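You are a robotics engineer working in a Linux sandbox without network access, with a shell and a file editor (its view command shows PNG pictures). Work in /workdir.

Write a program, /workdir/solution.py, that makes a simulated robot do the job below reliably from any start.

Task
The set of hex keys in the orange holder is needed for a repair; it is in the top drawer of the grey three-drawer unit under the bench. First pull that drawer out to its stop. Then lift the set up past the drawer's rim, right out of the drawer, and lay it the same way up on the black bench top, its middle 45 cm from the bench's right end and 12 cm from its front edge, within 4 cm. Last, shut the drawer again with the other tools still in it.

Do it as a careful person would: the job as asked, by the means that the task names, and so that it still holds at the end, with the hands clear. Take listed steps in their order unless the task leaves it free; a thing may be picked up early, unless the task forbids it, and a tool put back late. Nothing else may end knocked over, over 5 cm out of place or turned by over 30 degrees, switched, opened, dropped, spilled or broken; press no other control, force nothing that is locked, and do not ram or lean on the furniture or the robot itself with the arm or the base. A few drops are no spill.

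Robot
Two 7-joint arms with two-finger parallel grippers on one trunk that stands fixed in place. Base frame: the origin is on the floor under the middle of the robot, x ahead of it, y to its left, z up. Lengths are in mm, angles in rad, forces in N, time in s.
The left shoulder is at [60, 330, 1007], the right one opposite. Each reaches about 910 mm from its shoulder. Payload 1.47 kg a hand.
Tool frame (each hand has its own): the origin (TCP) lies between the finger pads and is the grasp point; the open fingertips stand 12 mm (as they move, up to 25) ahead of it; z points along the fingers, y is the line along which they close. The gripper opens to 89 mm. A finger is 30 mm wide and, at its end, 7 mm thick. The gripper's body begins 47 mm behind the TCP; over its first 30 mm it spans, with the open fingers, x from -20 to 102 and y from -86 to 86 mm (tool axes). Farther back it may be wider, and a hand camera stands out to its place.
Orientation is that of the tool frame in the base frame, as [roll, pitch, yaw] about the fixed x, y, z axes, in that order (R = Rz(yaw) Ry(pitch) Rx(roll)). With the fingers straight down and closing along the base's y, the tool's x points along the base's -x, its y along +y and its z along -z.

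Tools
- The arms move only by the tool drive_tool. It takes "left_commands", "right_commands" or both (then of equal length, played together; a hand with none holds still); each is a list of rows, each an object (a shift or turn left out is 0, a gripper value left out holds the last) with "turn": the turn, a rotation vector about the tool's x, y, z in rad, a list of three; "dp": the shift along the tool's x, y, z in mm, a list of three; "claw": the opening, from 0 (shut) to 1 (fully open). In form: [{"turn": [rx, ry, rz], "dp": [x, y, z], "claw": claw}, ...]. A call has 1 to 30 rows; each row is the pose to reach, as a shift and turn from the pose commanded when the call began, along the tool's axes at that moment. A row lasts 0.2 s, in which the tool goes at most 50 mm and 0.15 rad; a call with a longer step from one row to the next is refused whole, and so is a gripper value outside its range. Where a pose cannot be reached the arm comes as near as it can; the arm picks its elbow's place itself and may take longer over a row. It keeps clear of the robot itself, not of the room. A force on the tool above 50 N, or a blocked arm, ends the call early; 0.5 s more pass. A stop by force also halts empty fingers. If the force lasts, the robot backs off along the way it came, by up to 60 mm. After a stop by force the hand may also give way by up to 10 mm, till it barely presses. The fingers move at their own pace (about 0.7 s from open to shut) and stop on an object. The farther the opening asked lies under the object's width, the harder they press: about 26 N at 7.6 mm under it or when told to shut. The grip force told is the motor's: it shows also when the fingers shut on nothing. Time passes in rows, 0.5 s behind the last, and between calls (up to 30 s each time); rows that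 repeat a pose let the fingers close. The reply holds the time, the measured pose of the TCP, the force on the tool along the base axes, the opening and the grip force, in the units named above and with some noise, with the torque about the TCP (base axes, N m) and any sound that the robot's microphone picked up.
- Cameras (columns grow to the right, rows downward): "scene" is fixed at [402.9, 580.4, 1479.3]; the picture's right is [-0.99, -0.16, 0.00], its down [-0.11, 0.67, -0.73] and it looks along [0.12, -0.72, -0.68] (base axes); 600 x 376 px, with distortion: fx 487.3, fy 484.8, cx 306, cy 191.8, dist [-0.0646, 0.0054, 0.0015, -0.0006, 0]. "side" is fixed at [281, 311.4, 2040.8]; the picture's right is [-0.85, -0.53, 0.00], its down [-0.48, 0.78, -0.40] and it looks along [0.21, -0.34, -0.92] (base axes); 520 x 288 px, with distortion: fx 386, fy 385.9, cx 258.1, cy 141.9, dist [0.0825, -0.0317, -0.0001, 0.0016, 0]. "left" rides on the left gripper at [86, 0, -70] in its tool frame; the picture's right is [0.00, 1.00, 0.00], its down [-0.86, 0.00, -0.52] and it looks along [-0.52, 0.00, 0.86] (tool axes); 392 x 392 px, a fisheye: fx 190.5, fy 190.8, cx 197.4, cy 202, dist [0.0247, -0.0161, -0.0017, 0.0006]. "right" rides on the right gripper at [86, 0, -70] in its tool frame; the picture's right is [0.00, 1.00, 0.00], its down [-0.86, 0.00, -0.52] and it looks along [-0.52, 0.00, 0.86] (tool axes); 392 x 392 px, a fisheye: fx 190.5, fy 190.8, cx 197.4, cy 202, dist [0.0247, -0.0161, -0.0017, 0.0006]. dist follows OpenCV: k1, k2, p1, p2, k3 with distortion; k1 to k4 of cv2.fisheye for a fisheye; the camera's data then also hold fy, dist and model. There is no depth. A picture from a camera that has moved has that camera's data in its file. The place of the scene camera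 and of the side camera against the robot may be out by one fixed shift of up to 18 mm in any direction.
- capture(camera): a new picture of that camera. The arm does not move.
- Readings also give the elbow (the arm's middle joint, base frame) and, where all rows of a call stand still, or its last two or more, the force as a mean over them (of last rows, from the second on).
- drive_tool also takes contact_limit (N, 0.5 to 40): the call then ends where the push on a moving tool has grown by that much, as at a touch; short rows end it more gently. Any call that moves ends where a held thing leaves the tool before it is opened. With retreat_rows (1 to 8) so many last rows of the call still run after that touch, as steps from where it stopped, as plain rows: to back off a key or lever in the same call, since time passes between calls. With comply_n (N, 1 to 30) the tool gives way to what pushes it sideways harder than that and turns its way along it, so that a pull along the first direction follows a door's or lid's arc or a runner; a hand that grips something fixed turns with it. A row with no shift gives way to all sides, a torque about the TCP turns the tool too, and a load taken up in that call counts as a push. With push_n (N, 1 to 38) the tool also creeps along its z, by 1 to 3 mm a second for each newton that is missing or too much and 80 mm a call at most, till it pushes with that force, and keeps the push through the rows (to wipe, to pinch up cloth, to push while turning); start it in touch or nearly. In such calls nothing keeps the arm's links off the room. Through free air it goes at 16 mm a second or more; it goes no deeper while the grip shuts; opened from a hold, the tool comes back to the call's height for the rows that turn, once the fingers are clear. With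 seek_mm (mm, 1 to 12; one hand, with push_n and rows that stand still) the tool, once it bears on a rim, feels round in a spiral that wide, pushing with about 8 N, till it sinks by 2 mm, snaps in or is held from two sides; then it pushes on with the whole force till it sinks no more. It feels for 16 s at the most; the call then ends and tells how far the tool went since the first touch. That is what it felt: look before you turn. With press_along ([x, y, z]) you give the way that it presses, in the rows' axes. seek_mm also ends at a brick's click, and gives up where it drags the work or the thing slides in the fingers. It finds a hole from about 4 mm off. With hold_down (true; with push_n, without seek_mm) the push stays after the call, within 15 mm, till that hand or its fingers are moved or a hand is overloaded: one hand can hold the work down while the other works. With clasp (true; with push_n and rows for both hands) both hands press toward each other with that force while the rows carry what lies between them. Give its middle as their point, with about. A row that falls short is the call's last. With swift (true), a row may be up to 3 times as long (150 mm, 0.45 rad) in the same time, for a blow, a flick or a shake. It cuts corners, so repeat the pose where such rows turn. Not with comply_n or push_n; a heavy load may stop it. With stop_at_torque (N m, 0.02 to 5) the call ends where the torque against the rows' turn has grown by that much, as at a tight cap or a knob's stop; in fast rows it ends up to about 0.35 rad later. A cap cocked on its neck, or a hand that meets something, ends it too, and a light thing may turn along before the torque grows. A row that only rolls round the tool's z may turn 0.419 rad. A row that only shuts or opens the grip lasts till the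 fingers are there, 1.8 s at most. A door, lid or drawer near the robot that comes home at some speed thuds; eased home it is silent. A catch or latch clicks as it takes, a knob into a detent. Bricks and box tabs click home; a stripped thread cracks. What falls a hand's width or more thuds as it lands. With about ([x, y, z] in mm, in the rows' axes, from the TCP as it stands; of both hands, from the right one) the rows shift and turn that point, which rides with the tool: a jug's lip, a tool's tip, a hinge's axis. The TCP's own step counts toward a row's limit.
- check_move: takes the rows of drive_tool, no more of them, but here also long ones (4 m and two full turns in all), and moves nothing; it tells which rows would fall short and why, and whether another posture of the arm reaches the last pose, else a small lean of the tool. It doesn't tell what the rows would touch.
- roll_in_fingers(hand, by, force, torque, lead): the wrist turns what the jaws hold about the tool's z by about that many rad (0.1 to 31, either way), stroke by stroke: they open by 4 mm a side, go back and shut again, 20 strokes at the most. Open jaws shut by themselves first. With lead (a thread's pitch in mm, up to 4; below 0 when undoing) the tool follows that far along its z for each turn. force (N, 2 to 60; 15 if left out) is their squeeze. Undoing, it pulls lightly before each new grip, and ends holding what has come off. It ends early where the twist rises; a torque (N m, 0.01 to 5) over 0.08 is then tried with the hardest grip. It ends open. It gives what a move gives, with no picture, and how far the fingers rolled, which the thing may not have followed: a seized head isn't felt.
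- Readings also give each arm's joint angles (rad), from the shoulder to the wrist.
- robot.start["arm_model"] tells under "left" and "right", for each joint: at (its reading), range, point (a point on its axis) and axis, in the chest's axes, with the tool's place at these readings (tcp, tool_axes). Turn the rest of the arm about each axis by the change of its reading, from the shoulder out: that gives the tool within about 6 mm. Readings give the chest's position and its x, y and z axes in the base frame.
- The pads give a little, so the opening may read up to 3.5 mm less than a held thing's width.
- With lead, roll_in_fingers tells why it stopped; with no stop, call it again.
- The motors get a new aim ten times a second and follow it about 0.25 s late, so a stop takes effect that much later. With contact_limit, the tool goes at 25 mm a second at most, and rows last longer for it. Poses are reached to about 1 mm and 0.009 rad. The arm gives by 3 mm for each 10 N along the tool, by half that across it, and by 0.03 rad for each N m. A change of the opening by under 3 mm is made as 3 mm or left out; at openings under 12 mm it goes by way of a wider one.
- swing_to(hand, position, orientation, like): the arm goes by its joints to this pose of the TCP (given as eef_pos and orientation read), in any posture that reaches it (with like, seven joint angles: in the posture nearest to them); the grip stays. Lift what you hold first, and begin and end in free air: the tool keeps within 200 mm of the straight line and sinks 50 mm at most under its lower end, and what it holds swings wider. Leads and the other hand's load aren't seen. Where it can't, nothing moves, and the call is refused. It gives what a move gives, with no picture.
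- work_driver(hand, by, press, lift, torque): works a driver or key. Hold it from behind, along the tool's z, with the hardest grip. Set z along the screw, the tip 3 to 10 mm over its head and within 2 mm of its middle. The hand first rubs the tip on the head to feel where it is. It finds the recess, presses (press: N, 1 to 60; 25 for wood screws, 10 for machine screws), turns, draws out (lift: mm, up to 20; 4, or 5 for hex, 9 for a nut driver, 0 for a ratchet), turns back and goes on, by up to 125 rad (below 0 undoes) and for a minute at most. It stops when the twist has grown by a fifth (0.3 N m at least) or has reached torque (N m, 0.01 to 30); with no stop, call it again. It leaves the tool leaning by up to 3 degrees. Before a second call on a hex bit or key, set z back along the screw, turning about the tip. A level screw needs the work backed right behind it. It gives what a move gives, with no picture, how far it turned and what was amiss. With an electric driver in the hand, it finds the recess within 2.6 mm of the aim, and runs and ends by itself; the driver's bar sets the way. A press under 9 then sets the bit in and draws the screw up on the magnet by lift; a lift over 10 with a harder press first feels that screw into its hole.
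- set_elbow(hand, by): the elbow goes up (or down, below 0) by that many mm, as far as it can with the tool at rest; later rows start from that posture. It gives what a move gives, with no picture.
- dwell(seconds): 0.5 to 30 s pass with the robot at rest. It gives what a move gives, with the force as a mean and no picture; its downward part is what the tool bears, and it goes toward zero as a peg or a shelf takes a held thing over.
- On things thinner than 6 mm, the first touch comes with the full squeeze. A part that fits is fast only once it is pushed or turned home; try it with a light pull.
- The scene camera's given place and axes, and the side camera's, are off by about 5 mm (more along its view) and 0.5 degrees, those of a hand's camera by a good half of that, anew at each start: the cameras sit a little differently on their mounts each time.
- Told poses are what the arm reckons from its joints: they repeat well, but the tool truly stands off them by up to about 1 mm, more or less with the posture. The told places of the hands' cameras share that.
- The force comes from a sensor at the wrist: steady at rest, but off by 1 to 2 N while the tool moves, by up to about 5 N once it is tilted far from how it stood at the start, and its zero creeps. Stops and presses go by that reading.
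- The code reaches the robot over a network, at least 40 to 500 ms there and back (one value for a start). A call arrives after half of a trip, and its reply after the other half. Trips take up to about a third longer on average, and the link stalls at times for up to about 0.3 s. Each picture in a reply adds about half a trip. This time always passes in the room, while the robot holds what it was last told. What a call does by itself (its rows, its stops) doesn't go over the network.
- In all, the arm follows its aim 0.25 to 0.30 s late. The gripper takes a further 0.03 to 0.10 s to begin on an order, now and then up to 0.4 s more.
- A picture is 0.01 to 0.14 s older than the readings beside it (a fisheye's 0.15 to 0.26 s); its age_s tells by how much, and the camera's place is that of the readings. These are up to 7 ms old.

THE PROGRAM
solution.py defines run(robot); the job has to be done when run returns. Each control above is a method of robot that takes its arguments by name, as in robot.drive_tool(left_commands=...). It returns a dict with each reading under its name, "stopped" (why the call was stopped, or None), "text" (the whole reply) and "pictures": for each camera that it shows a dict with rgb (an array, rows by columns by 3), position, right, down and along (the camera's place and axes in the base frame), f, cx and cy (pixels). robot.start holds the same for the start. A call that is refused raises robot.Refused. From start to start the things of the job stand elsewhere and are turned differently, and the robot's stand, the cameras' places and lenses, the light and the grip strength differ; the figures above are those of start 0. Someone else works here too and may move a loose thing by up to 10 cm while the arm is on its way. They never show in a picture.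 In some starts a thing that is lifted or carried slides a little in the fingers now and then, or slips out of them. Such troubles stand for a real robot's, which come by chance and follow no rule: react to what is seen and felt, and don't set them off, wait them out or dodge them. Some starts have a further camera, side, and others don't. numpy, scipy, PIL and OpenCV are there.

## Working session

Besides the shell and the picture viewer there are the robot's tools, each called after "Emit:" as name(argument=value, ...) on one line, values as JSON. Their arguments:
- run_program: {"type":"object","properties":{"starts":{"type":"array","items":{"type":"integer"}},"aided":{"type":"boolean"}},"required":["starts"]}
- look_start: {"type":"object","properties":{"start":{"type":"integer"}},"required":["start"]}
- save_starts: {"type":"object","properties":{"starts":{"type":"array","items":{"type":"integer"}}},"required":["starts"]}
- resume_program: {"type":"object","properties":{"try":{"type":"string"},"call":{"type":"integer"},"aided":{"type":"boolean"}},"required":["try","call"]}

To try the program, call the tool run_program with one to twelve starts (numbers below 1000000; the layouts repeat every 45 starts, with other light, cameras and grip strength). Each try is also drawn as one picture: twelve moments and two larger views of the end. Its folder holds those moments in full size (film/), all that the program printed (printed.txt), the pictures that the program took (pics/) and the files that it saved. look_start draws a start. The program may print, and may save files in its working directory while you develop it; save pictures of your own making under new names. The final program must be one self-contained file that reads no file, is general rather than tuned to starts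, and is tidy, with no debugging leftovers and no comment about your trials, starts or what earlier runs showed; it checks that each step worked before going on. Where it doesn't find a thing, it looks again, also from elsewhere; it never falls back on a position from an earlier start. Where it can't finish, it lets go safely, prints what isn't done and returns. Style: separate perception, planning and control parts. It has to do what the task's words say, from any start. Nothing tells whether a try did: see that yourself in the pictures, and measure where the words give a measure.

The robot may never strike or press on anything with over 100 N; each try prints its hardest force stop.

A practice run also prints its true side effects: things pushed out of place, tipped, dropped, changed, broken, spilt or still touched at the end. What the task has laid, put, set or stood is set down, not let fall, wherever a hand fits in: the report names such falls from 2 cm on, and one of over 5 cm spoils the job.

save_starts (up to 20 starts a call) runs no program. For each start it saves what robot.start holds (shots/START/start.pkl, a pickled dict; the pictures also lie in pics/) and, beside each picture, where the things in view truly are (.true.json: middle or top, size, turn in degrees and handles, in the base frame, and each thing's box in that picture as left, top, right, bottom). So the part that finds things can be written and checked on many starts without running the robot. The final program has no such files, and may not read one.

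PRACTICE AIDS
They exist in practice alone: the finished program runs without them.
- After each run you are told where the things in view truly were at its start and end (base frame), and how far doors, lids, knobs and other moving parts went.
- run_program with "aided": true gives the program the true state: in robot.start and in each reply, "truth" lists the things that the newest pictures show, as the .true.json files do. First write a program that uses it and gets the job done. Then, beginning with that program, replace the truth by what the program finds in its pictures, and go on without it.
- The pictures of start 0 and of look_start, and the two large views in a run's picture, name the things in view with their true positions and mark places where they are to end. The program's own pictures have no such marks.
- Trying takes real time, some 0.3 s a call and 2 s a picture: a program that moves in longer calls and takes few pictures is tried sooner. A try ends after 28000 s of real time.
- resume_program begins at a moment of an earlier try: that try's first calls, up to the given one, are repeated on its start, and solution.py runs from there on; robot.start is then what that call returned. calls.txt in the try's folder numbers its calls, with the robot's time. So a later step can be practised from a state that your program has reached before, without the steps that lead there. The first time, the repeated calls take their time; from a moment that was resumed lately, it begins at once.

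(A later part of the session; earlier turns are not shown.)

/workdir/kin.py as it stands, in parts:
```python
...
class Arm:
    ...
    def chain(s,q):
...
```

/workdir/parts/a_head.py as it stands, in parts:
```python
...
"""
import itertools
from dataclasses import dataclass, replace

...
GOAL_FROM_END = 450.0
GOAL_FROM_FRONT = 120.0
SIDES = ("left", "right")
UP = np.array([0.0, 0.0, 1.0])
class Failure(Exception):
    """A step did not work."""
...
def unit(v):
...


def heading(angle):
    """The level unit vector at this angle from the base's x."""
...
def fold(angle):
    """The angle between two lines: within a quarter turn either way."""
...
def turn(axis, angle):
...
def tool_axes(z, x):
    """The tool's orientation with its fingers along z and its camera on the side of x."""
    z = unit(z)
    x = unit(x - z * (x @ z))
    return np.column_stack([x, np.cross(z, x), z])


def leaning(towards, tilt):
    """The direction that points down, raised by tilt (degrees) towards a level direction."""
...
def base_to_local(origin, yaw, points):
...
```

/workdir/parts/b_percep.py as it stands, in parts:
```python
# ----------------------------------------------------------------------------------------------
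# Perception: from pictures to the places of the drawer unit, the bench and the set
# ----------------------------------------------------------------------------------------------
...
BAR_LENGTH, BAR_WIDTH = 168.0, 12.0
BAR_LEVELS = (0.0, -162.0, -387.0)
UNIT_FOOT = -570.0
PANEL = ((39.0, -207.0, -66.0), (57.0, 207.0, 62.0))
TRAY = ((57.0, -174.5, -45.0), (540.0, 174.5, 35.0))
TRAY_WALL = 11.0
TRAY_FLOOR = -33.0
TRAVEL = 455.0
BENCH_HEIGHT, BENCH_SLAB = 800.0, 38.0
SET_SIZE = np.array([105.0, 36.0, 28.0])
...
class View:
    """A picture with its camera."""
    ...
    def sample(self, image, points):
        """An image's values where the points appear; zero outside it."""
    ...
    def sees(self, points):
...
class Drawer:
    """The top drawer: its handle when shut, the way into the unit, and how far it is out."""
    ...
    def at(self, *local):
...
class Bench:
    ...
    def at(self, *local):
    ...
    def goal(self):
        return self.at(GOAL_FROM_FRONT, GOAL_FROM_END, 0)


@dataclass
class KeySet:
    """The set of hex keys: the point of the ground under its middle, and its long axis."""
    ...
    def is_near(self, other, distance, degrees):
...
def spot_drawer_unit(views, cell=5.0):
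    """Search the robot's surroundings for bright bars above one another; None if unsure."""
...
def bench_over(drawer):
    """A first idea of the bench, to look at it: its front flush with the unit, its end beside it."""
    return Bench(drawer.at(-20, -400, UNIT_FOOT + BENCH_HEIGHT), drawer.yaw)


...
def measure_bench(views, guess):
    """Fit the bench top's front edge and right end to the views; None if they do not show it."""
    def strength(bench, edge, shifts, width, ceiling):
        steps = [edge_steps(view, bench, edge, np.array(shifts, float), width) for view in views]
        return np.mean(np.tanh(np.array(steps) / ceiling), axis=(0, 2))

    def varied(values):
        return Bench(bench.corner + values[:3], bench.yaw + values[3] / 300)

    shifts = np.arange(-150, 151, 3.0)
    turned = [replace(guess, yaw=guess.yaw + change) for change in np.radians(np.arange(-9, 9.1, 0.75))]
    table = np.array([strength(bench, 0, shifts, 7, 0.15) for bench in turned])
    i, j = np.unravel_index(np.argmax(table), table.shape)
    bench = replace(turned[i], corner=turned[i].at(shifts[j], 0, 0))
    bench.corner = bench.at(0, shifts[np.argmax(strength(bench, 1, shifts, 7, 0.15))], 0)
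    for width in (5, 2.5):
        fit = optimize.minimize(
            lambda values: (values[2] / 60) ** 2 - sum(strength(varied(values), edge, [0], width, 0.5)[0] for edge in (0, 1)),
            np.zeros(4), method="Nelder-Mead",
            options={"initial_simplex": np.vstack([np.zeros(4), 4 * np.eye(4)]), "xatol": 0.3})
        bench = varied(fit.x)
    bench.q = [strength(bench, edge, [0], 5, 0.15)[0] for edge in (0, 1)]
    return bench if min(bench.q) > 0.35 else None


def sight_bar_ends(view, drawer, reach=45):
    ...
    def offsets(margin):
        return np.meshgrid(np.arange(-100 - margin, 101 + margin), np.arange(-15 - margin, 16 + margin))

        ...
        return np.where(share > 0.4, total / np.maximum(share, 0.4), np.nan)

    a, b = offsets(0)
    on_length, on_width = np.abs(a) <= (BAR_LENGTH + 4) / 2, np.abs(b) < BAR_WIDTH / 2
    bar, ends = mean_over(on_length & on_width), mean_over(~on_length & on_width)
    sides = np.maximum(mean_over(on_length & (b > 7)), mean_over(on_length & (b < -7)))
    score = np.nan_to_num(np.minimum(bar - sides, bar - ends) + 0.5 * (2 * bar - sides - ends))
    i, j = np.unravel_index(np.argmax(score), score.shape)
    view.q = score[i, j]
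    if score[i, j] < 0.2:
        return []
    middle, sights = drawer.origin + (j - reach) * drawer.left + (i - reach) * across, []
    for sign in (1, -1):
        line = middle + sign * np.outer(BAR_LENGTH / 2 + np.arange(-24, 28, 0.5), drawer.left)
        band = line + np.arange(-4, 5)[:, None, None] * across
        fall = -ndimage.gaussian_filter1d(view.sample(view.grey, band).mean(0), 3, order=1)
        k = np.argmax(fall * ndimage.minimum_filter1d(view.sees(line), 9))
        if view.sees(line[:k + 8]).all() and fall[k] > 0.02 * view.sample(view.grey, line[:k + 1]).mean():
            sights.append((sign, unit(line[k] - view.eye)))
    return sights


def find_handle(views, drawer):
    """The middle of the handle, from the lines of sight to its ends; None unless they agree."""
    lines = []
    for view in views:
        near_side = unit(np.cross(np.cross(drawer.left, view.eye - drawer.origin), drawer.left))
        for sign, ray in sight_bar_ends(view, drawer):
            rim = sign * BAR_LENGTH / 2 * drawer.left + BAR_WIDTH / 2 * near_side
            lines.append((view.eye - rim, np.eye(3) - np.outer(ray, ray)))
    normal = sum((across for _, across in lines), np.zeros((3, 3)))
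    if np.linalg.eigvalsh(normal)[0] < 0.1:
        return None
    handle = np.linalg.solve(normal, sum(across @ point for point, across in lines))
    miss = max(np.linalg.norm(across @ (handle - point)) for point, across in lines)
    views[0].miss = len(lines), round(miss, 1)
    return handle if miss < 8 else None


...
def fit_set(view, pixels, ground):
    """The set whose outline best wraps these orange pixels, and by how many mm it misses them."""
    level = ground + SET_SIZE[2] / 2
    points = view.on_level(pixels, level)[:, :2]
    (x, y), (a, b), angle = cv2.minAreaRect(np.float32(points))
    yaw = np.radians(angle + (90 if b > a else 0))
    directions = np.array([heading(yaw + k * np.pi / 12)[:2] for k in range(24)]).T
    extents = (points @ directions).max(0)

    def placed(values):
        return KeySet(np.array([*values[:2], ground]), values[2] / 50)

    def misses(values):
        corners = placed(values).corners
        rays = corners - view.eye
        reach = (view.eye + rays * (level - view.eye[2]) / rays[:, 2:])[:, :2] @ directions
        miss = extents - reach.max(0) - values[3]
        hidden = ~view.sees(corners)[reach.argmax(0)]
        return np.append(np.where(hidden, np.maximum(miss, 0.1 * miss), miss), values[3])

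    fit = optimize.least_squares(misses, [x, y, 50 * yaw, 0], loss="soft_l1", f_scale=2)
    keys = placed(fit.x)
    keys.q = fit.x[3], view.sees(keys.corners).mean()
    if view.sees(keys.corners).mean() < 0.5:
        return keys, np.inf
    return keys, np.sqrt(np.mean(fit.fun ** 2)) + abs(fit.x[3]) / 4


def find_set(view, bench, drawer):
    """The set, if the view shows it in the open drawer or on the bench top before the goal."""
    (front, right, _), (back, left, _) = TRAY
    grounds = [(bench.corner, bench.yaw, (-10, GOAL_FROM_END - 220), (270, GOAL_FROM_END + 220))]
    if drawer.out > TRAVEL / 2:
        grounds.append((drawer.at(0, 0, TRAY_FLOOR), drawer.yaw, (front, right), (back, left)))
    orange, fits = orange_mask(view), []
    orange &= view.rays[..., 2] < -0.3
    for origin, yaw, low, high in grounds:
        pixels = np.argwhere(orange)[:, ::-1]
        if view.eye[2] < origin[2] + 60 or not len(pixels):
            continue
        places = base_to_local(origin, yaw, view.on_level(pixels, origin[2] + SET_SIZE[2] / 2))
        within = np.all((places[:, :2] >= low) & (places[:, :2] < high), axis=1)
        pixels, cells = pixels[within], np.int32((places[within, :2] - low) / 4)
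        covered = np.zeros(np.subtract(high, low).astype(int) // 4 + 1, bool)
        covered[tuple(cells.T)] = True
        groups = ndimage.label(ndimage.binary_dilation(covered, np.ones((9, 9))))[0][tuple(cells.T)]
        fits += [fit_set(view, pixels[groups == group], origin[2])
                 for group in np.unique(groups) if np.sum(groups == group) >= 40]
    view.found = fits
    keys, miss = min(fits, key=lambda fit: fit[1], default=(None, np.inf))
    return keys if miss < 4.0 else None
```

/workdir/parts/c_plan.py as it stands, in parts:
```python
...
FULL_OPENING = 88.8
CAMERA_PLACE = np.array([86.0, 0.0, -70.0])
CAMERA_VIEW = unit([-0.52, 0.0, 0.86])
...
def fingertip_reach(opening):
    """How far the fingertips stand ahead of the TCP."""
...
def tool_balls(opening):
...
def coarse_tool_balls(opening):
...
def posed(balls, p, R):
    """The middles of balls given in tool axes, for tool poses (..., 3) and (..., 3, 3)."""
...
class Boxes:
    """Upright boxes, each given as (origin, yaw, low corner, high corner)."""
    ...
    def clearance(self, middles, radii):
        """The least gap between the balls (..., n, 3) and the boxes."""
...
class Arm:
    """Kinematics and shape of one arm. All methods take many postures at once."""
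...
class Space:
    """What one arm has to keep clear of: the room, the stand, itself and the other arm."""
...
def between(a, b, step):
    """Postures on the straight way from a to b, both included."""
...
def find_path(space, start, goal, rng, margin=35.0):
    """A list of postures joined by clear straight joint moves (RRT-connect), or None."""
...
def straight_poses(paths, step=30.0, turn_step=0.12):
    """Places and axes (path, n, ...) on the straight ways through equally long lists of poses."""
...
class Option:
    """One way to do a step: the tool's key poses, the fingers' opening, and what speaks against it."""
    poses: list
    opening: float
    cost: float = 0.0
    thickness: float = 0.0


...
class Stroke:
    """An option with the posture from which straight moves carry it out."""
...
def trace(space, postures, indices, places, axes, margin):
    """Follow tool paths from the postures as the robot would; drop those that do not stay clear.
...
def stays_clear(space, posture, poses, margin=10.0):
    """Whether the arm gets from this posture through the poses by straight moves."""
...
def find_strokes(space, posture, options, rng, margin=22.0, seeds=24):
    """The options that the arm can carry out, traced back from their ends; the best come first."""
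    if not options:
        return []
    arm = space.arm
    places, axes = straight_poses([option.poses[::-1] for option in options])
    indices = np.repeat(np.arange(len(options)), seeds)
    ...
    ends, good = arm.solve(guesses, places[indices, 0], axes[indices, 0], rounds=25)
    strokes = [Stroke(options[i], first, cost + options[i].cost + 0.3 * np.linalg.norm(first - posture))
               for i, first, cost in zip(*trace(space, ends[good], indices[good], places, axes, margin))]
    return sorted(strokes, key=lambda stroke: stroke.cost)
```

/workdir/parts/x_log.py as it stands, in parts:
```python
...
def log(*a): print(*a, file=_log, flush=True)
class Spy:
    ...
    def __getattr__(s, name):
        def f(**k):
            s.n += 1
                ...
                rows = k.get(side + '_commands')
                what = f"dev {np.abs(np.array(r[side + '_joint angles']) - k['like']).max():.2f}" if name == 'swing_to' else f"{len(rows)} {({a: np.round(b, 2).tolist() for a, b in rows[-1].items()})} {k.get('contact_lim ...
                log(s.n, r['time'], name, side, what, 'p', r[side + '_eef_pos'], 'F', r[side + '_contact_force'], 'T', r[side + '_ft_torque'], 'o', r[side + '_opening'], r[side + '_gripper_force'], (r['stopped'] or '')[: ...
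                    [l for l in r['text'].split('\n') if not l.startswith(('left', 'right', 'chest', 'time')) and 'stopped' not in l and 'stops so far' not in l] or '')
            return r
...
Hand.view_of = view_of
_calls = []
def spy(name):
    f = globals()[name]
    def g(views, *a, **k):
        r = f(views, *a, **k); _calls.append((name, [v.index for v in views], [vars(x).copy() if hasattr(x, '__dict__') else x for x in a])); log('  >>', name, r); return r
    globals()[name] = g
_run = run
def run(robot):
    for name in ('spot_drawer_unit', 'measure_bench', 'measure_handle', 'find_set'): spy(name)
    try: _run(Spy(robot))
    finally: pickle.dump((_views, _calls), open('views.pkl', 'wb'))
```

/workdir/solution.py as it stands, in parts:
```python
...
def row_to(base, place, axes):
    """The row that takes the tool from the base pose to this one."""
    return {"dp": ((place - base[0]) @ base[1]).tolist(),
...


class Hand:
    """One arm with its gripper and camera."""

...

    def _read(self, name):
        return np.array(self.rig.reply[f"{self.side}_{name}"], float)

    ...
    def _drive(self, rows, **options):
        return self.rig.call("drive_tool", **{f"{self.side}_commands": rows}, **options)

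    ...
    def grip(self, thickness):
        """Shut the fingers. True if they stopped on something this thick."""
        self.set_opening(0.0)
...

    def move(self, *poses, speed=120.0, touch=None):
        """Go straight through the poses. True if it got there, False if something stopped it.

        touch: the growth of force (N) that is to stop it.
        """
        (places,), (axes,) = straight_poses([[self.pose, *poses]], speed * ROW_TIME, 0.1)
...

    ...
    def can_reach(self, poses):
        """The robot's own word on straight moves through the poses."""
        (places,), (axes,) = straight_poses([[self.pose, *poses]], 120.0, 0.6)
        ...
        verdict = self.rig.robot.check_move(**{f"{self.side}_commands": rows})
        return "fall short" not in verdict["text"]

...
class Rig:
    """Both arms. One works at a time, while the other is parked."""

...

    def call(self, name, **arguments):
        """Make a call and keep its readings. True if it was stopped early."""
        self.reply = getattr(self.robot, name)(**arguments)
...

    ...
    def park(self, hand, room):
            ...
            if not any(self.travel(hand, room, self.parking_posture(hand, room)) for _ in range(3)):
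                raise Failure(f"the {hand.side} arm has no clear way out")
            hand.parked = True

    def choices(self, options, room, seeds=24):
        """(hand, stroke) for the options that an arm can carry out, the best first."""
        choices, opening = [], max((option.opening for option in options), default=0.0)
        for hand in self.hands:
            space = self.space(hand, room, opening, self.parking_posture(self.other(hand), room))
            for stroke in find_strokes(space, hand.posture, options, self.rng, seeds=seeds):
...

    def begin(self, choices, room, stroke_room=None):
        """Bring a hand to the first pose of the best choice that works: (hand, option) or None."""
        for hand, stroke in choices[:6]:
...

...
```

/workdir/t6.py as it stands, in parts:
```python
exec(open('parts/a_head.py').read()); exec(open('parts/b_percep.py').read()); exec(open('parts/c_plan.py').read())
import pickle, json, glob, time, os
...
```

```bash
cd /workdir; time OMP_NUM_THREADS=1 python t10.py 23 30 0
```

```text
0 [742. -70. 570.]
    140 45 0 139 [(42, np.float64(2.7), 35, 0, 155), (38, np.float64(2.5), 45, 0, -155)] [(85, np.float64(2.1), 35, 0, 155), (77, np.float64(2.2), 35, 0, -155)] 3.3
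    140 45 30 160 [(93, np.float64(2.1), 45, 0, 100), (38, np.float64(3.6), 35, 0, -185)] [(153, np.float64(2.0), 35, 0, 125), (91, np.float64(2.4), 35, 0, -185)] 3.5
    140 45 60 99 [(19, np.float64(2.5), 35, 0, 95), (12, np.float64(3.6), 35, 0, 145)] [(48, np.float64(1.9), 35, 0, 95), (35, np.float64(3.0), 35, 0, 145)] 1.7
    140 45 90 124 [(19, np.float64(3.5), 35, 0, -115), (14, np.float64(2.6), 35, 0, -65)] [(46, np.float64(2.9), 35, 0, -115), (44, np.float64(2.3), 35, 0, -65)] 1.9
    140 45 135 161 [(7, np.float64(3.5), 35, 0, 200), (79, np.float64(2.3), 45, 0, -85)] [(27, np.float64(3.6), 35, 0, 200), (111, np.float64(2.0), 35, 0, -110)] 3.4
    190 70 0 174 [(11, np.float64(3.1), 35, 0, 155), (10, np.float64(3.3), 35, 0, -155)] [(49, np.float64(3.0), 35, 0, 130), (40, np.float64(3.3), 35, 0, -130)] 3.1
    190 70 90 178 [(30, np.float64(3.0), 35, -22, 65), (51, np.float64(2.5), 45, 0, -40)] [(78, np.float64(2.9), 35, -22, 40), (113, np.float64(2.0), 35, 0, -65)] 3.1
    280 60 20 178 [(3, np.float64(3.2), 35, 0, -45), (21, np.float64(2.6), 35, 0, 5)] [(24, np.float64(2.4), 35, 0, -45), (45, np.float64(2.4), 35, 0, -20)] 3.2
    260 60 -20 211 [(19, np.float64(2.6), 35, 0, -5), (19, np.float64(2.9), 35, 0, 45)] [(44, np.float64(2.2), 35, 0, -5), (42, np.float64(2.3), 35, 0, 45)] 4.0
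23 [792. -20. 570.]
    140 45 0 139 [(7, np.float64(5.2), 35, -22, 155), None] [(9, np.float64(3.6), 35, -22, 155), None] 1.8
    140 45 30 160 [(41, np.float64(3.1), 45, 0, 125), None] [(88, np.float64(2.2), 45, 0, 125), None] 2.3
    140 45 60 99 [None, None] [None, None] 1.0
    140 45 90 124 [(7, np.float64(5.8), 35, -22, -115), None] [(11, np.float64(4.0), 35, -22, -115), None] 1.4
    140 45 135 161 [None, (4, np.float64(5.1), 55, -22, -110)] [None, (21, np.float64(4.0), 55, -22, -110)] 2.1
    190 70 0 174 [None, None] [None, None] 2.1
    190 70 90 178 [(19, np.float64(4.4), 45, 0, -115), (4, np.float64(5.0), 55, -22, -65)] [(39, np.float64(3.0), 35, -22, 65), (14, np.float64(4.3), 45, -22, -65)] 2.2
    280 60 20 178 [(7, np.float64(4.8), 45, 0, -45), None] [(13, np.float64(3.5), 35, -22, -45), (4, np.float64(6.6), 45, -22, 5)] 2.2
    260 60 -20 211 [(9, np.float64(4.9), 35, -22, -5), None] [(19, np.float64(3.1), 35, -22, -5), None] 2.7
30 [642. -70. 570.]
    140 45 0 139 [(210, np.float64(1.6), 20, 0, 130), (98, np.float64(1.8), 20, 0, -130)] [(257, np.float64(1.5), 20, 0, 105), (141, np.float64(1.7), 20, 0, -105)] 4.9
    140 45 30 160 [(270, np.float64(1.6), 20, 0, 100), (104, np.float64(2.0), 20, 0, -160)] [(345, np.float64(1.5), 20, 0, 75), (156, np.float64(1.9), 20, 0, -160)] 5.3
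    140 45 60 99 [(155, np.float64(1.6), 20, 0, 70), (57, np.float64(2.6), 35, 0, -165)] [(201, np.float64(1.4), 20, 0, 45), (87, np.float64(2.2), 20, 0, -190)] 3.2
    140 45 90 124 [(140, np.float64(1.6), 20, 0, 40), (128, np.float64(1.9), 20, 0, -40)] [(190, np.float64(1.5), 20, 0, 15), (215, np.float64(1.7), 20, 0, -40)] 3.9
    140 45 135 161 [(138, np.float64(1.9), 20, 0, 175), (211, np.float64(1.7), 20, 0, -85)] [(210, np.float64(1.8), 20, 0, 150), (267, np.float64(1.5), 20, 0, -60)] 5.8
    190 70 0 174 [(162, np.float64(1.6), 20, 0, 130), (118, np.float64(1.8), 20, 0, -130)] [(219, np.float64(1.5), 20, 0, 105), (180, np.float64(1.7), 20, 0, -105)] 6.6
    190 70 90 178 [(138, np.float64(1.5), 20, 0, 40), (217, np.float64(1.6), 20, 0, -40)] [(200, np.float64(1.4), 20, 0, 15), (295, np.float64(1.5), 20, 0, -15)] 5.5
    280 60 20 178 [(78, np.float64(2.1), 20, 0, -45), (113, np.float64(2.8), 20, 0, -45)] [(138, np.float64(1.8), 20, 0, 5), (169, np.float64(2.4), 20, 0, -45)] 5.8
    260 60 -20 211 [(148, np.float64(1.8), 20, 0, -5), (113, np.float64(2.0), 20, 0, 45)] [(208, np.float64(1.7), 20, 0, -5), (175, np.float64(2.0), 20, 0, 20)] 6.9
real	1m33.659s
user	1m31.964s
sys	0m1.680s
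```

```bash
cd /workdir; cp -r parts tmp/parts_v1; python - <<'E'
import re
def sub(path, old, new):
    s=open(path).read(); assert s.count(old)==1,(path,old,s.count(old)); open(path,'w').write(s.replace(old,new))
a='parts/a_head.py'
sub(a,"import itertools\n","import contextlib\nimport itertools\n")
b='parts/b_percep.py'
sub(b,'''    """A first idea of the bench, to look at it: its front flush with the unit, its end beside it."""''','''    """A first idea of the bench, to aim the camera: flush with the unit, its end beside it."""''')
sub(b,'''    shifts = np.arange(-150, 151, 3.0)
    turned = [replace(guess, yaw=guess.yaw + change) for change in np.radians(np.arange(-9, 9.1, 0.75))]
''','''    def misfit(values, width):
        edges = sum(strength(varied(values), edge, [0], width, 0.5)[0] for edge in (0, 1))
        return (values[2] / 60) ** 2 - edges

    shifts, changes = np.arange(-150, 151, 3.0), np.radians(np.arange(-9, 9.1, 0.75))
    turned = [replace(guess, yaw=guess.yaw + change) for change in changes]
''')
sub(b,'''    for width in (5, 2.5):
        fit = optimize.minimize(
            lambda values: (values[2] / 60) ** 2 - sum(strength(varied(values), edge, [0], width, 0.5)[0] for edge in (0, 1)),
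            np.zeros(4), method="Nelder-Mead",
            options={"initial_simplex": np.vstack([np.zeros(4), 4 * np.eye(4)]), "xatol": 0.3})
        bench = varied(fit.x)
    bench.q = [strength(bench, edge, [0], 5, 0.15)[0] for edge in (0, 1)]
    return bench if min(bench.q) > 0.35 else None
''','''    options = {"initial_simplex": np.vstack([np.zeros(4), 4 * np.eye(4)]), "xatol": 0.3}
    for width in (5, 2.5):
        fit = optimize.minimize(misfit, np.zeros(4), (width,), "Nelder-Mead", options=options)
        bench = varied(fit.x)
    return bench if all(strength(bench, edge, [0], 5, 0.15)[0] > 0.35 for edge in (0, 1)) else None
''')
sub(b,'''        return np.meshgrid(np.arange(-100 - margin, 101 + margin), np.arange(-15 - margin, 16 + margin))''','''        return np.meshgrid(*(np.arange(-half - margin, half + margin + 1) for half in (100, 15)))''')
sub(b,"    view.q = score[i, j]\n","")
sub(b,'''        if view.sees(line[:k + 8]).all() and fall[k] > 0.02 * view.sample(view.grey, line[:k + 1]).mean():
''','''        brightness = view.sample(view.grey, line[:k + 1]).mean()
        if view.sees(line[:k + 8]).all() and fall[k] > 0.02 * brightness:
''')
sub(b,"    views[0].miss = len(lines), round(miss, 1)\n","")
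sub(b,"    keys.q = fit.x[3], view.sees(keys.corners).mean()\n","")
sub(b,"    view.found = fits\n","")
sub(b,'''        groups = ndimage.label(ndimage.binary_dilation(covered, np.ones((9, 9))))[0][tuple(cells.T)]
''','''        patches, _ = ndimage.label(ndimage.binary_dilation(covered, np.ones((9, 9))))
        groups = patches[tuple(cells.T)]
''')
c='parts/c_plan.py'
sub(c,'''    """One way to do a step: the tool's key poses, the fingers' opening, and what speaks against it."""''','''    """One way to do a step: the tool's key poses, the fingers' opening, and its drawbacks."""''')
sub(c,'''    strokes = [Stroke(options[i], first, cost + options[i].cost + 0.3 * np.linalg.norm(first - posture))
               for i, first, cost in zip(*trace(space, ends[good], indices[good], places, axes, margin))]
''','''    strokes = []
    for i, first, cost in zip(*trace(space, ends[good], indices[good], places, axes, margin)):
        cost += options[i].cost + 0.3 * np.linalg.norm(first - posture)
        strokes.append(Stroke(options[i], first, cost))
''')
E
cat > parts/d_task.py <<'E'


# ----------------------------------------------------------------------------------------------
# Planning: the tool paths of the job's steps
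# ----------------------------------------------------------------------------------------------

SET_OPENING = 54.0
CARRY_HEIGHT = 36.0
HOVER = 70.0

# Until the bench is measured, the arms keep out of everything ahead that is lower than this box.
UNKNOWN_ROOM = [(np.zeros(3), 0.0, (200, -1500, 0), (1500, 1500, BENCH_HEIGHT + 120))]


def bench_boxes(bench):
    """Boxes round the bench's top, its rail, its leg and the things that stand at its back."""
    parts = (((0, -5, -BENCH_SLAB), (800, 2400, 0)), ((30, -5, -112), (800, 2400, -BENCH_SLAB)),
             ((30, -5, -BENCH_HEIGHT), (115, 100, -BENCH_SLAB)),
             ((190, -5, 0), (800, 2400, 100)), ((370, -5, 0), (800, 2400, 290)))
    return [(bench.corner, bench.yaw, *box) for box in parts]


def unit_boxes(drawer):
    """Boxes round the unit's body and its lower drawers."""
    (front, right, low), (back, left, top) = PANEL
    radius, half = BAR_WIDTH / 2, BAR_LENGTH / 2
    parts = (((front, right - 5, UNIT_FOOT), (550, left + 5, low)),
             ((back, right - 5, low), (550, left + 5, top + 30)),
             ((-radius, -half, UNIT_FOOT), (front, half, BAR_LEVELS[1] + radius)))
    return [(drawer.handle, drawer.yaw, *box) for box in parts]


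def drawer_boxes(drawer):
    """Boxes round the drawer's handle, its front, and its tray's floor and walls."""
    (front, right, low), (back, left, rim) = TRAY
    radius, half = BAR_WIDTH / 2, BAR_LENGTH / 2
    parts = (((-radius, -half, -radius), (front, half, radius)),
             PANEL,
             ((front, right, low), (back, left, TRAY_FLOOR)),
             ((front, right, low), (front + TRAY_WALL + 2, left, rim)),
             ((front, right, low), (back, right + TRAY_WALL, rim)),
             ((front, left - TRAY_WALL, low), (back, left, rim)))
    return [(drawer.origin, drawer.yaw, *box) for box in parts]


def room_boxes(bench, drawer, keys=None):
    boxes = bench_boxes(bench) + unit_boxes(drawer) + drawer_boxes(drawer)
    if keys and bench.bears(keys):
        boxes.append((keys.foot, keys.yaw, SET_SIZE * [-0.5, -0.5, 0], SET_SIZE * [0.5, 0.5, 1]))
    return boxes


def tool_clearance(boxes, balls, poses):
    """The least gap between the tool and the boxes on the straight ways through the poses."""
    return Boxes(boxes).clearance(posed(balls, *straight_poses([poses])), balls[:, 3]).min()


def parking_options(side):
    """Poses with the hand high up beside its shoulder."""
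    place = np.array([260.0, 560.0 if side == "left" else -560.0, 1120.0])
    return [Option([(place, tool_axes(-UP, heading(roll)))], FULL_OPENING)
            for roll in np.arange(8) * np.pi / 4]


def look_options(room, eyes, target):
    """Poses that aim the hand's camera at the target from one of the eyes, the first by choice."""
    camera = tool_axes(CAMERA_VIEW, np.array([-1.0, 0.0, 0.0]))
    balls, options = tool_balls(FULL_OPENING), []
    for (rank, eye), roll in itertools.product(enumerate(eyes), np.arange(8) * np.pi / 4):
        view = unit(target - eye)
        axes = turn(view, roll) @ tool_axes(view, np.cross(view, heading(1.0))) @ camera.T
        pose = eye - axes @ CAMERA_PLACE, axes
        if tool_clearance(room, balls, [pose]) > 35:
            options.append(Option([pose], FULL_OPENING, float(rank)))
    return options


def room_looks():
    """Pairs of (eyes, target) that scan the floor round the robot from high up."""
    for bearing in np.radians([0, 35, -35]):
        target = 700 * heading(bearing) + 450 * UP
        yield [([reach * heading(bearing + aside) + 1170 * UP for reach in (400, 330, 470)], target)
               for aside in (0.35, -0.35)]


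def bench_looks(bench):
    """(eyes, target) for the bench top's corner and for its front edge before the goal."""
    for inward, aside in ((30, 130), (-60, 420)):
        eyes = [bench.at(inward - back, aside + more, 340)
                for back, more in ((0, 0), (0, 120), (100, 0), (100, 150))]
        yield eyes, bench.at(20, 0.6 * aside, 0)


def handle_looks(drawer):
    """(eyes, target) for the handle from ever other sides."""
    for rise, aside in ((52, 0), (20, 0), (70, 70), (35, -70), (85, 0), (35, 70)):
        eyes = [drawer.at(0, aside + more, 0) - distance * leaning(drawer.inward, 90 - rise)
                for distance, more in ((200, 0), (200, 60), (200, -60), (260, 0))]
        yield eyes, drawer.origin


def set_looks(bench, drawer, bench_first):
    """(eyes, target) for the places where the set can lie, from ever other sides."""
    for aside, depth in ((0, 210), (110, 330), (-110, 160)):
        eyes = [bench.at(inward, GOAL_FROM_END + aside, 240) for inward in (40, -30, -100)]
        looks = [(eyes, bench.goal)]
        if drawer.out > TRAVEL / 2:
            eyes = [drawer.at(x, y + aside, 270) for x, y in ((230, 0), (230, 90), (230, -90))]
            looks.insert(bench_first, (eyes, drawer.at(depth, 0, TRAY_FLOOR)))
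        yield from looks


def drawer_holds(drawer):
    """Where to pinch the drawer's handle, front or side walls: (TCP, axes, thickness, cost)."""
    (front, _, _), (back, _, top) = PANEL
    _, (_, side, rim) = TRAY
    for roll in (1, -1):
        for tilt, aside in itertools.product((35, 45, 55, 65), (-30, 0, 30)):
            axes = tool_axes(leaning(drawer.inward, tilt), roll * drawer.left)
            yield (drawer.at(0, aside, 0) - 6 * axes[:, 2], axes, BAR_WIDTH,
                   abs(tilt - 55) / 25 + abs(aside) / 100)
        for aside in (-130, -65, 0, 65, 130):
            yield (drawer.at((front + back) / 2, aside, top + 10),
                   tool_axes(-UP, roll * drawer.left), back - front, 0.5 + abs(aside) / 400)
        for depth, sign in itertools.product((110, 200), (1, -1)):
            yield (drawer.at(depth, sign * (side - TRAY_WALL / 2), rim + 9),
                   tool_axes(-UP, roll * drawer.inward), TRAY_WALL, 1.2)


def slide_options(bench, drawer, out):
    """Ways to slide the drawer until it is this far out: before the hold, at it, moved, let go."""
    shift, options = (drawer.out - out) * drawer.inward, []
    for place, axes, thickness, cost in drawer_holds(drawer):
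        opening, back = thickness + 22, -45 * axes[:, 2]
        poses = [(p, axes) for p in (place + back, place, place + shift, place + shift + back)]
        balls = tool_balls(opening)
        if (tool_clearance(bench_boxes(bench), balls, poses) > 20
                and tool_clearance(unit_boxes(drawer), balls, poses) > 8):
            options.append(Option(poses, opening, cost, thickness))
    return options


@dataclass
class Carry(Option):
    """A way to move the set to a site.

    The tool points down, tilted (degrees) towards the heading lean, which is along the set, and
    grips that far along from its middle. On the way it turns about the vertical by swivel. Next to
    a wall it comes down slanted (degrees) away from it.
    """
    tilt: float = 0.0
    along: float = 0.0
    slant: float = 0.0
    lean: float = 0.0
    swivel: float = 0.0
    site: np.ndarray = None

    def grasp(self, foot, lean, slant=0.0):
        """The tool's pose with its fingers beside the plates of a set that stands there."""
        forward, middle = heading(lean), SET_SIZE[2] / 2 * UP
        axes = tool_axes(leaning(forward, self.tilt), leaning(forward, self.tilt + 90))
        sine, cosine = np.sin(np.radians(self.tilt)), np.cos(np.radians(self.tilt))
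        height = 6 + fingertip_reach(SET_SIZE[1]) * cosine + 15 * sine
        offset = (self.along - 13 * sine) * forward + height * UP - middle
        slanted = turn(forward, np.radians(slant))
        return foot + middle + slanted @ offset + 0.45 * abs(slant) * UP, slanted @ axes

    def laid_out(self, bench, drawer, keys):
        """With key poses: over the set, at it, on the way, then over, at and off the site."""
        foot, site = keys.foot, self.site
        if site[2] - foot[2] > 100:
            way = [foot + 130 * UP, drawer.at(200, 0, 200),
                   bench.at(-110, GOAL_FROM_END - 25, CARRY_HEIGHT)]
        else:
            way = [foot + share * (site - foot) + 50 * UP for share in (0, 0.6, 1)]
        way += [site + CARRY_HEIGHT * UP, site, site + HOVER * UP]
        lean = self.lean + fold(keys.yaw - self.lean)
        swivel = self.lean + self.swivel - lean
        poses = [self.grasp(place, lean, self.slant) for place in (foot + HOVER * UP, foot)]
        poses += [self.grasp(place, lean + share * swivel)
                  for place, share in zip(way, (0, 0.3, 0.8, 1, 1, 1))]
        return replace(self, poses=poses)

    def load(self):
        """Balls that cover the held set, in tool axes."""
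        place, axes = self.grasp(np.zeros(3), 0.0)
        middles = np.outer(np.linspace(-0.4, 0.4, 5), [SET_SIZE[0], 0, 0]) + SET_SIZE[2] / 2 * UP
        return np.c_[(middles - place) @ axes, np.full(5, SET_SIZE[1] / 2 + 2)]

    def room_to_take(self, room):
        return min(tool_clearance(room, tool_balls(self.opening), self.poses[:2]),
                   tool_clearance(room, tool_balls(self.thickness), self.poses[1:3]))

    def can_bring(self, room):
        loaded = np.vstack([tool_balls(self.thickness), self.load()])
        return (tool_clearance(room, loaded, self.poses[2:-2]) > 8
                and tool_clearance(room, tool_balls(self.opening), self.poses[-2:]) > 3)


def carry_options(bench, drawer, keys, site, headings, cost=0.0):
    """Ways to take the set and lay it at the site, kept level, at one of the tool's headings."""
    room, options = room_boxes(bench, drawer), []
    grips = [*itertools.product((0, 20, 35, 45, 55), (0, -22, 22), [0]), (0, 0, 15), (0, 0, -15)]
    for lean, (tilt, along, slant) in itertools.product((keys.yaw, keys.yaw + np.pi), grips):
        grip = Carry([], SET_OPENING, 0.0, SET_SIZE[1], tilt, along, slant, lean, 0.0, site)
        gap = grip.laid_out(bench, drawer, keys).room_to_take(room)
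        if gap < 2:
            continue
        drawbacks = cost + tilt / 50 + abs(along) / 20 + abs(slant) / 5 + max(6 - gap, 0) / 4
        for goal, turns in itertools.product(headings, (-1, 0)):
            swivel = (goal - lean) % (2 * np.pi) + turns * 2 * np.pi
            option = replace(grip, swivel=swivel, cost=drawbacks + abs(swivel) / 4)
            option = option.laid_out(bench, drawer, keys)
            if abs(swivel) < 4.0 and option.can_bring(room):
                options.append(option)
    return options


def delivery_options(bench, drawer, keys):
    """Ways to lay the set at the goal or, to spare a long reach, a little short of it."""
    headings = bench.yaw + np.radians(np.arange(-75, 76, 25))
    short = bench.goal - 12 * unit(bench.goal * [1, 1, 0])
    return (carry_options(bench, drawer, keys, bench.goal, headings)
            + carry_options(bench, drawer, keys, short, headings, cost=1.5))


def restings(drawer, first_place):
    """Ways to lay the set down again where it first lay in the drawer, clear of the walls."""
    x, y, _ = base_to_local(drawer.origin, drawer.yaw, first_place)
    foot = drawer.at(np.clip(x, 150, 260), np.clip(y, -70, 70), TRAY_FLOOR)
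    return [KeySet(foot, drawer.yaw + angle) for angle in np.radians(np.arange(0, 180, 30))]
E
python - <<'E'
def sub(path, old, new):
    s=open(path).read(); assert s.count(old)==1,(path,old,s.count(old)); open(path,'w').write(s.replace(old,new))
b='/workdir/parts/b_percep.py'
sub(b,'''        return self.at(GOAL_FROM_FRONT, GOAL_FROM_END, 0)
''','''        return self.at(GOAL_FROM_FRONT, GOAL_FROM_END, 0)

    def bears(self, keys):
        return abs(keys.foot[2] - self.corner[2]) < SET_SIZE[2]
''')
E
cat > parts/e_control.py <<'E'


# ----------------------------------------------------------------------------------------------
# Control: the robot's calls
# ----------------------------------------------------------------------------------------------

ROW_TIME, ROWS_PER_CALL = 0.2, 30


def row_to(base, place, axes):
    """The row that takes the tool from the base pose to this one."""
    return {"dp": ((place - base[0]) @ base[1]).tolist(),
            "turn": Rotation.from_matrix(base[1].T @ axes).as_rotvec().tolist()}


class Hand:
    """One arm with its gripper and camera."""

    def __init__(self, rig, side):
        self.rig, self.side, self.arm = rig, side, Arm(rig.robot.start, side)
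        self.parked = False

    def _read(self, name):
        return np.array(self.rig.reply[f"{self.side}_{name}"], float)

    @property
    def pose(self):
        axes = Rotation.from_euler("xyz", self._read("orientation")).as_matrix()
        return self._read("eef_pos"), axes

    @property
    def posture(self):
        return self._read("joint angles")

    @property
    def opening(self):
        return float(self._read("opening"))

    @property
    def is_gripping(self):
        return self._read("gripper_force") > 5

    def holds(self, thickness):
        return self.is_gripping and abs(self.opening - thickness + 1) < 4.5

    def _drive(self, rows, **options):
        return self.rig.call("drive_tool", **{f"{self.side}_commands": rows}, **options)

    def set_opening(self, width):
        if abs(width - self.opening) > 3:
            self._drive([{"claw": min(width / FULL_OPENING, 1.0)}])

    def grip(self, thickness):
        """Shut the fingers. True if they stopped on something this thick."""
        self.set_opening(0.0)
        return self.holds(thickness)

    def move(self, *poses, speed=120.0, touch=None):
        """Go straight through the poses. True if it got there, False if something stopped it.

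        touch: the growth of force (N) that is to stop it.
        """
        (places,), (axes,) = straight_poses([[self.pose, *poses]], speed * ROW_TIME, 0.1)
        way, options = list(zip(places, axes)), {"contact_limit": touch} if touch else {}
        for i in range(0, len(way) - 1, ROWS_PER_CALL):
            rows = [row_to(way[i], *pose) for pose in way[i + 1:i + 1 + ROWS_PER_CALL]]
            if self._drive(rows, **options):
                return False
        return True

    def shift(self, offset, **options):
        place, axes = self.pose
        return self.move((place + offset, axes), **options)

    def reach_into(self, pose, touch):
        """Feel forward to a pose. True if it got there, or within the last 8 mm before it."""
        start = self.pose[0]
        if self.move(pose, touch=touch):
            return True
        close = np.linalg.norm(self.pose[0] - pose[0]) < 8
        self.shift(3 * unit(start - pose[0]))
        return close

    def set_down(self, pose):
        """Lower the load towards the pose until its ground is felt, or it has left the fingers."""
        place, axes = pose
        if self.move((place + 14 * UP, axes), touch=4):
            self.move((place - 20 * UP, axes), speed=8, touch=4)

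    def can_reach(self, poses):
        """The robot's own word on straight moves through the poses."""
        (places,), (axes,) = straight_poses([[self.pose, *poses]], 120.0, 0.6)
        rows = [row_to(self.pose, *pose) for pose in zip(places[1:], axes[1:])]
        verdict = self.rig.robot.check_move(**{f"{self.side}_commands": rows})
        return "fall short" not in verdict["text"]

    def swing(self, posture):
        """Go straight by the joints, in hops short enough to keep to that line. True if it did."""
        for hop in between(self.posture, posture, 0.8)[1:]:
            place, axes = self.arm.pose(hop)
            orientation = Rotation.from_matrix(axes).as_euler("xyz")
            if self.rig.call("swing_to", hand=self.side, position=place.tolist(),
                             orientation=orientation.tolist(), like=hop.tolist()):
                return False
        return True

    def view(self):
        self.rig.call("dwell", seconds=0.5)
        return self.view_of(self.rig.robot.capture(camera=self.side)["pictures"][self.side])

    def view_of(self, picture):
        return View(picture, self.arm.balls(self.posture, tool_balls(self.opening)))


class Rig:
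    """Both arms. One works at a time, while the other is parked."""

    def __init__(self, robot):
        self.robot, self.reply = robot, robot.start
        self.rng = np.random.default_rng(0)
        self.hands = [Hand(self, side) for side in SIDES]
        self.parking = {}
        self.bumps = 0

    def call(self, name, **arguments):
        """Make a call and keep its readings. True if it was stopped early."""
        self.reply = getattr(self.robot, name)(**arguments)
        return self.reply["stopped"] is not None

    def other(self, hand):
        return self.hands[1 - self.hands.index(hand)]

    def space(self, hand, room, opening, other_posture=None):
        other = self.other(hand)
        posture = other.posture if other_posture is None else other_posture
        balls = other.arm.balls(posture, coarse_tool_balls(FULL_OPENING))
        return Space(hand.arm, room, balls, opening)

    def parking_posture(self, hand, room):
        if hand not in self.parking:
            space = self.space(hand, room, FULL_OPENING)
            strokes = find_strokes(space, hand.posture, parking_options(hand.side), self.rng)
            self.parking[hand] = strokes[0].posture if strokes else hand.posture
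        return self.parking[hand]

    def travel(self, hand, room, posture):
        """Take a clear way to the posture. False if there is none, or if it proved barred."""
        if self.bumps > 1:
            raise Failure("something unseen is in the arms' way")
        path = find_path(self.space(hand, room, hand.opening), hand.posture, posture, self.rng)
        if path is None:
            return False
        hand.parked = False
        try:
            arrived = all(hand.swing(waypoint) for waypoint in path[1:])
        except self.robot.Refused:
            return False
        self.bumps += not arrived
        return arrived

    def park(self, hand, room):
        if not hand.parked:
            if not any(self.travel(hand, room, self.parking_posture(hand, room)) for _ in range(4)):
                raise Failure(f"the {hand.side} arm has no clear way out")
            hand.parked = True

    def choices(self, options, room, seeds=12, chance=0.0):
        """(hand, stroke) for the options that an arm can carry out, the best first.

        chance: how much random cost to add, so that a second attempt differs from the first.
        """
        options = [replace(o, cost=o.cost + chance * self.rng.random()) for o in options]
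        choices, opening = [], max((option.opening for option in options), default=0.0)
        for hand in self.hands:
            space = self.space(hand, room, opening, self.parking_posture(self.other(hand), room))
            for stroke in find_strokes(space, hand.posture, options, self.rng, seeds=seeds):
                choices.append((hand, replace(stroke, cost=stroke.cost + 1.5 * hand.parked)))
        return sorted(choices, key=lambda choice: choice[1].cost)

    def begin(self, choices, room, stroke_room=None):
        """Bring a hand to the first pose of the best choice that works: (hand, option) or None."""
        for hand, stroke in choices[:6]:
            option = stroke.option
            self.park(self.other(hand), room)
            hand.set_opening(min(hand.opening, option.opening))
            if not self.travel(hand, room, stroke.posture):
                continue
            hand.set_opening(option.opening)
            if len(option.poses) == 1 or self.can_do(hand, option, stroke_room or room):
                return hand, option
        return None

    def can_do(self, hand, option, room):
        space = self.space(hand, room, option.opening)
        return stays_clear(space, hand.posture, option.poses) and hand.can_reach(option.poses)

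    def views(self, room, looks):
        """A view for each (eyes, target) that a hand can reach, taken when it is asked for."""
        for eyes, target in looks:
            begun = self.begin(self.choices(look_options(room, eyes, target), room), room)
            if begun:
                yield begun[0].view()
E
cat > parts/f_job.py <<'E'


# ----------------------------------------------------------------------------------------------
# The job
# ----------------------------------------------------------------------------------------------

WELL_PLACED, PLACED = 26.0, 36.0
SHUT_WITHIN, OPEN_WITHIN = 12.0, 25.0


class Job:
    """The job's steps, and what is known of the bench, the drawer and the set."""

    def __init__(self, robot):
        self.rig = Rig(robot)
        self.bench = self.drawer = self.keys = None

    @property
    def room(self):
        return room_boxes(self.bench, self.drawer, self.keys) if self.bench else UNKNOWN_ROOM

    # The furniture

    def survey(self):
        """Find the bench and the top drawer's handle."""
        pictures = self.rig.robot.start["pictures"]
        at_start = [hand.view_of(pictures[hand.side]) for hand in self.rig.hands]
        scans = (list(self.rig.views(UNKNOWN_ROOM, looks)) for looks in room_looks())
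        for views in itertools.chain([at_start], scans):
            spotted = spot_drawer_unit(views) if views else None
            self.bench = spotted and self.survey_bench(spotted)
            if self.bench:
                self.drawer = replace(spotted, yaw=self.bench.yaw)
                handle = self.sight_handle()
                if handle is not None:
                    self.drawer.handle = handle
                    return
                self.park()
        raise Failure("the drawer unit under the bench was not found")

    def survey_bench(self, drawer):
        """The bench, if there is one with its front edge over this drawer."""
        guess = bench_over(drawer)
        views = list(self.rig.views(UNKNOWN_ROOM + bench_boxes(guess), bench_looks(guess)))
        bench = measure_bench(views, guess) if len(views) > 1 else None
        if bench and -30 < base_to_local(bench.corner, bench.yaw, drawer.handle)[0] < 80:
            return bench
        return None

    def sight_handle(self):
        """Where the handle is now, as soon as two views agree on it; None if none do."""
        earlier = []
        for view in self.rig.views(self.room, handle_looks(self.drawer)):
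            for other in earlier:
                handle = find_handle([other, view], self.drawer)
                if handle is not None:
                    return handle
            earlier.append(view)
        return None

    # The drawer

    def look_at_drawer(self):
        """Measure anew where the drawer stands."""
        handle = self.sight_handle()
        if handle is not None:
            out = (self.drawer.handle - handle) @ self.drawer.inward
            self.drawer = Drawer(handle + out * self.drawer.inward, self.drawer.yaw, out)

    def go_to_drawer(self, outs, chance):
        """Bring a hand to a hold from which it can slide the drawer to the first it can of outs."""
        for out in outs:
            inner = room_boxes(self.bench, replace(self.drawer, out=min(out, self.drawer.out)))
            options = slide_options(self.bench, self.drawer, out)
            begun = self.rig.begin(self.rig.choices(options, inner, 24, chance), self.room, inner)
            if begun:
                return *begun, out
        raise Failure("no arm can slide the drawer on from where it stands")

    def slide_held_drawer(self, hand, out, force):
        """Slide the drawer to out; to one of its ends, ease it on to the stop. True at a stop."""
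        drawer, start, taken_at = self.drawer, self.drawer.out, hand.pose[0]
        legs = [(out, 25)]
        if not 0 < out < TRAVEL:
            way = 1 if out > 0 else -1
            legs = [(goal, speed) for goal, speed in ((out - 40 * way, 25), (out + 25 * way, 10))
                    if (goal - start) * way > 0]
        for goal, speed in legs:
            free = hand.shift((drawer.out - goal) * drawer.inward, speed=speed, touch=force)
            drawer.out = start + (taken_at - hand.pose[0]) @ drawer.inward
            if not free:
                return True
        return False

    def slide_drawer(self, end, stages, tolerance):
        """Slide the drawer to its stop at one end, taking a new hold at the stages if need be."""
        setbacks = 0
        while setbacks < 4:
            now = self.drawer.out
            ahead = [out for out in stages if (out - now) * np.sign(end - now) > 25]
            hand, hold, out = self.go_to_drawer([end, *ahead], chance=setbacks)
            held = hand.reach_into(hold.poses[1], touch=6) and hand.grip(hold.thickness)
            stopped = held and self.slide_held_drawer(hand, out, min(16 + 4 * setbacks, 28))
            held = held and hand.holds(hold.thickness)
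            hand.set_opening(hold.opening)
            hand.shift(hold.poses[3][0] - hold.poses[2][0])
            if held and stopped and abs(self.drawer.out - end) < tolerance + 5:
                return
            if not held or stopped or out == end:
                setbacks += 1
                self.look_at_drawer()
        raise Failure("the drawer does not get to its stop")

    def open_drawer(self):
        self.slide_drawer(TRAVEL + 5, (340, 200, 180, 165), OPEN_WITHIN)

    def shut_drawer(self):
        for _ in range(2):
            self.slide_drawer(-5, (180, 200, 340), SHUT_WITHIN)
            self.look_at_drawer()
            if self.drawer.out < SHUT_WITHIN:
                return
        raise Failure("the drawer does not stay shut")

    # The set

    def locate_set(self, bench_first):
        for view in self.rig.views(self.room, set_looks(self.bench, self.drawer, bench_first)):
            self.keys = find_set(view, self.bench, self.drawer)
            if self.keys:
                return
        raise Failure("the set is to be seen neither in the drawer nor on the bench")

    def see_set(self, hand):
        """Note where this hand's camera sees the set now. True if that is where it was."""
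        before, self.keys = self.keys, find_set(hand.view(), self.bench, self.drawer)
        return before is not None and before.is_near(self.keys, 14, 12)

    def set_is_within(self, distance):
        return self.keys is not None and np.linalg.norm(self.keys.foot - self.bench.goal) < distance

    def deliveries(self, keys, chance=0.0):
        options = delivery_options(self.bench, self.drawer, keys)
        return self.rig.choices(options, self.room, chance=chance)

    def regrips(self, first_place, chance):
        """Ways to lay the set down in the drawer so that an arm can then take it to the goal."""
        rated = [(choices[0][1].cost, rest) for rest in restings(self.drawer, first_place)
                 if not rest.is_near(self.keys, 15, 15) and (choices := self.deliveries(rest))]
        options = [option for cost, rest in rated for option in carry_options(
            self.bench, self.drawer, self.keys, rest.foot, (rest.yaw, rest.yaw + np.pi), 2 * cost)]
        return self.rig.choices(options, self.room, chance=chance)

    def take_set(self, hand, carry):
        """Look from above, lower the hand round the set, look again and grip.

        Gives the carry as fitted to what was seen, or None with the hand back above the set.
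        """
        if not self.see_set(hand):
            return None
        carry = carry.laid_out(self.bench, self.drawer, self.keys)
        if carry.room_to_take(room_boxes(self.bench, self.drawer)) < 0:
            return None
        hand.move(carry.poses[0])
        if (hand.reach_into(carry.poses[1], touch=5) and self.see_set(hand)
                and hand.grip(carry.thickness)):
            return carry
        hand.set_opening(carry.opening)
        hand.move(carry.poses[0])
        self.see_set(hand)
        return None

    def bring_set(self, hand, carry):
        """Carry the set to its site and set it down; take it back if the way proves barred."""
        self.keys, way, rest = None, carry.poses[2:-2], carry.poses[-2]
        passed = list(itertools.takewhile(lambda pose: hand.move(pose), way))
        if len(passed) < len(way) and hand.holds(carry.thickness):
            rest = carry.poses[1]
            hand.move(*passed[::-1], carry.poses[0], touch=10)
        if hand.holds(carry.thickness):
            hand.set_down(rest)
        hand.set_opening(carry.opening)
        hand.shift(HOVER * UP)
        self.see_set(hand)

    def move_set(self):
        """Look for the set and carry it, until it is seen lying at the goal."""
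        first_place, on_bench = None, self.keys is not None
        self.keys = None
        for attempt in range(10):
            if not self.keys:
                self.locate_set(on_bench)
            if self.set_is_within(WELL_PLACED):
                return
            first_place = self.keys.foot if first_place is None else first_place
            chance = max(attempt - 1, 0) / 2
            begun = self.rig.begin(self.deliveries(self.keys, chance), self.room)
            if not begun and not self.bench.bears(self.keys):
                begun = self.rig.begin(self.regrips(first_place, chance), self.room)
            if not begun and self.set_is_within(PLACED):
                return
            if begun and (carry := self.take_set(*begun)):
                self.bring_set(begun[0], carry)
                on_bench = begun[0].pose[0][2] > BENCH_HEIGHT
        if not self.set_is_within(PLACED):
            raise Failure("no arm gets the set to its place")

    # The end

    def park(self):
        for hand in sorted(self.rig.hands, key=lambda hand: not hand.parked):
            self.rig.park(hand, self.room)

    def let_go(self):
        """Set down what is carried, open the fingers, and get the arms clear where they can."""
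        for hand in self.rig.hands:
            with contextlib.suppress(Failure, self.rig.robot.Refused):
                if hand.holds(SET_SIZE[1]):
                    hand.shift(-400 * UP, touch=4)
                if hand.is_gripping:
                    hand.set_opening(hand.opening + 20)
                    hand.shift(-45 * hand.pose[1][:, 2], touch=8)
                self.rig.park(hand, self.room)


def run(robot):
    job = Job(robot)
    steps = (("finding the bench and the drawer", job.survey),
             ("pulling the drawer out", job.open_drawer),
             ("laying the set on the bench", job.move_set),
             ("shutting the drawer", job.shut_drawer),
             ("checking the set's place", job.move_set),
             ("getting the hands clear", job.park))
    for index, (_, step) in enumerate(steps):
        try:
            step()
        except (Failure, robot.Refused) as reason:
            job.let_go()
            print(f"Stopped: {reason}. Not done: {', '.join(name for name, _ in steps[index:])}.")
            return
    print("Done: the set lies on the bench and the drawer is shut.")
E
python - <<'E'
s=open('/workdir/parts/x_log.py').read()
i=s.index('_calls = []')
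s=s[:i]+'''_calls = []
def spy(name):
    f = globals()[name]
    def g(views, *a, **k):
        r = f(views, *a, **k); vs = views if isinstance(views, list) else [views]
        _calls.append((name, [v.index for v in vs], [vars(x).copy() if hasattr(x, '__dict__') else x for x in a])); log('  >>', name, [v.index for v in vs], r, *([{k: v for k, v in TRUTH.get('hex key set', {}).items() if k in ('centre', 'yaw', 'tilt')}] if name == 'find_set' else [])); return r
    globals()[name] = g
def spy_method(cls, name, show=False):
    f = getattr(cls, name)
    def g(s, *a, **k):
        log('==', name, *[f'tilt {x.tilt} along {x.along} slant {x.slant} swivel {np.degrees(x.swivel):.0f} cost {x.cost:.1f} site {x.site}' for x in a if isinstance(x, Carry)], 'out', s.drawer and round(s.drawer.out, 1))
        _trail.append(name)
        return f(s, *a, **k)
    setattr(cls, name, g)
_trail = []
_run = run
def run(robot):
    for name in ('spot_drawer_unit', 'measure_bench', 'find_handle', 'find_set'): spy(name)
    for name in ('survey_bench', 'go_to_drawer', 'look_at_drawer', 'locate_set', 'regrips', 'take_set', 'bring_set'): spy_method(Job, name)
    try: _run(Spy(robot))
    finally:
        pickle.dump((_views, _calls), open('views.pkl', 'wb')); print(' '.join(''.join(w[0] for w in n.split('_')) for n in _trail))
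'''
open('/workdir/parts/x_log.py','w').write(s)
E
cat > build.sh <<'E'
#!/bin/sh
cd /workdir/parts
if [ "$1" = final ]; then cat a_head.py b_percep.py c_plan.py d_task.py e_control.py f_job.py > ../solution.py
else cat a_head.py b_percep.py c_plan.py d_task.py e_control.py f_job.py x_log.py $1 > ../solution.py; fi
cd ..; python -m py_compile solution.py; python -m pyflakes solution.py 2>&1 | head
E
chmod +x build.sh; ./build.sh; python --version; awk 'length>100{print FILENAME": "FNR}' parts/[a-f]_*.py
```

```text
python3.13: No module named pyflakes
Python 3.13.15
```

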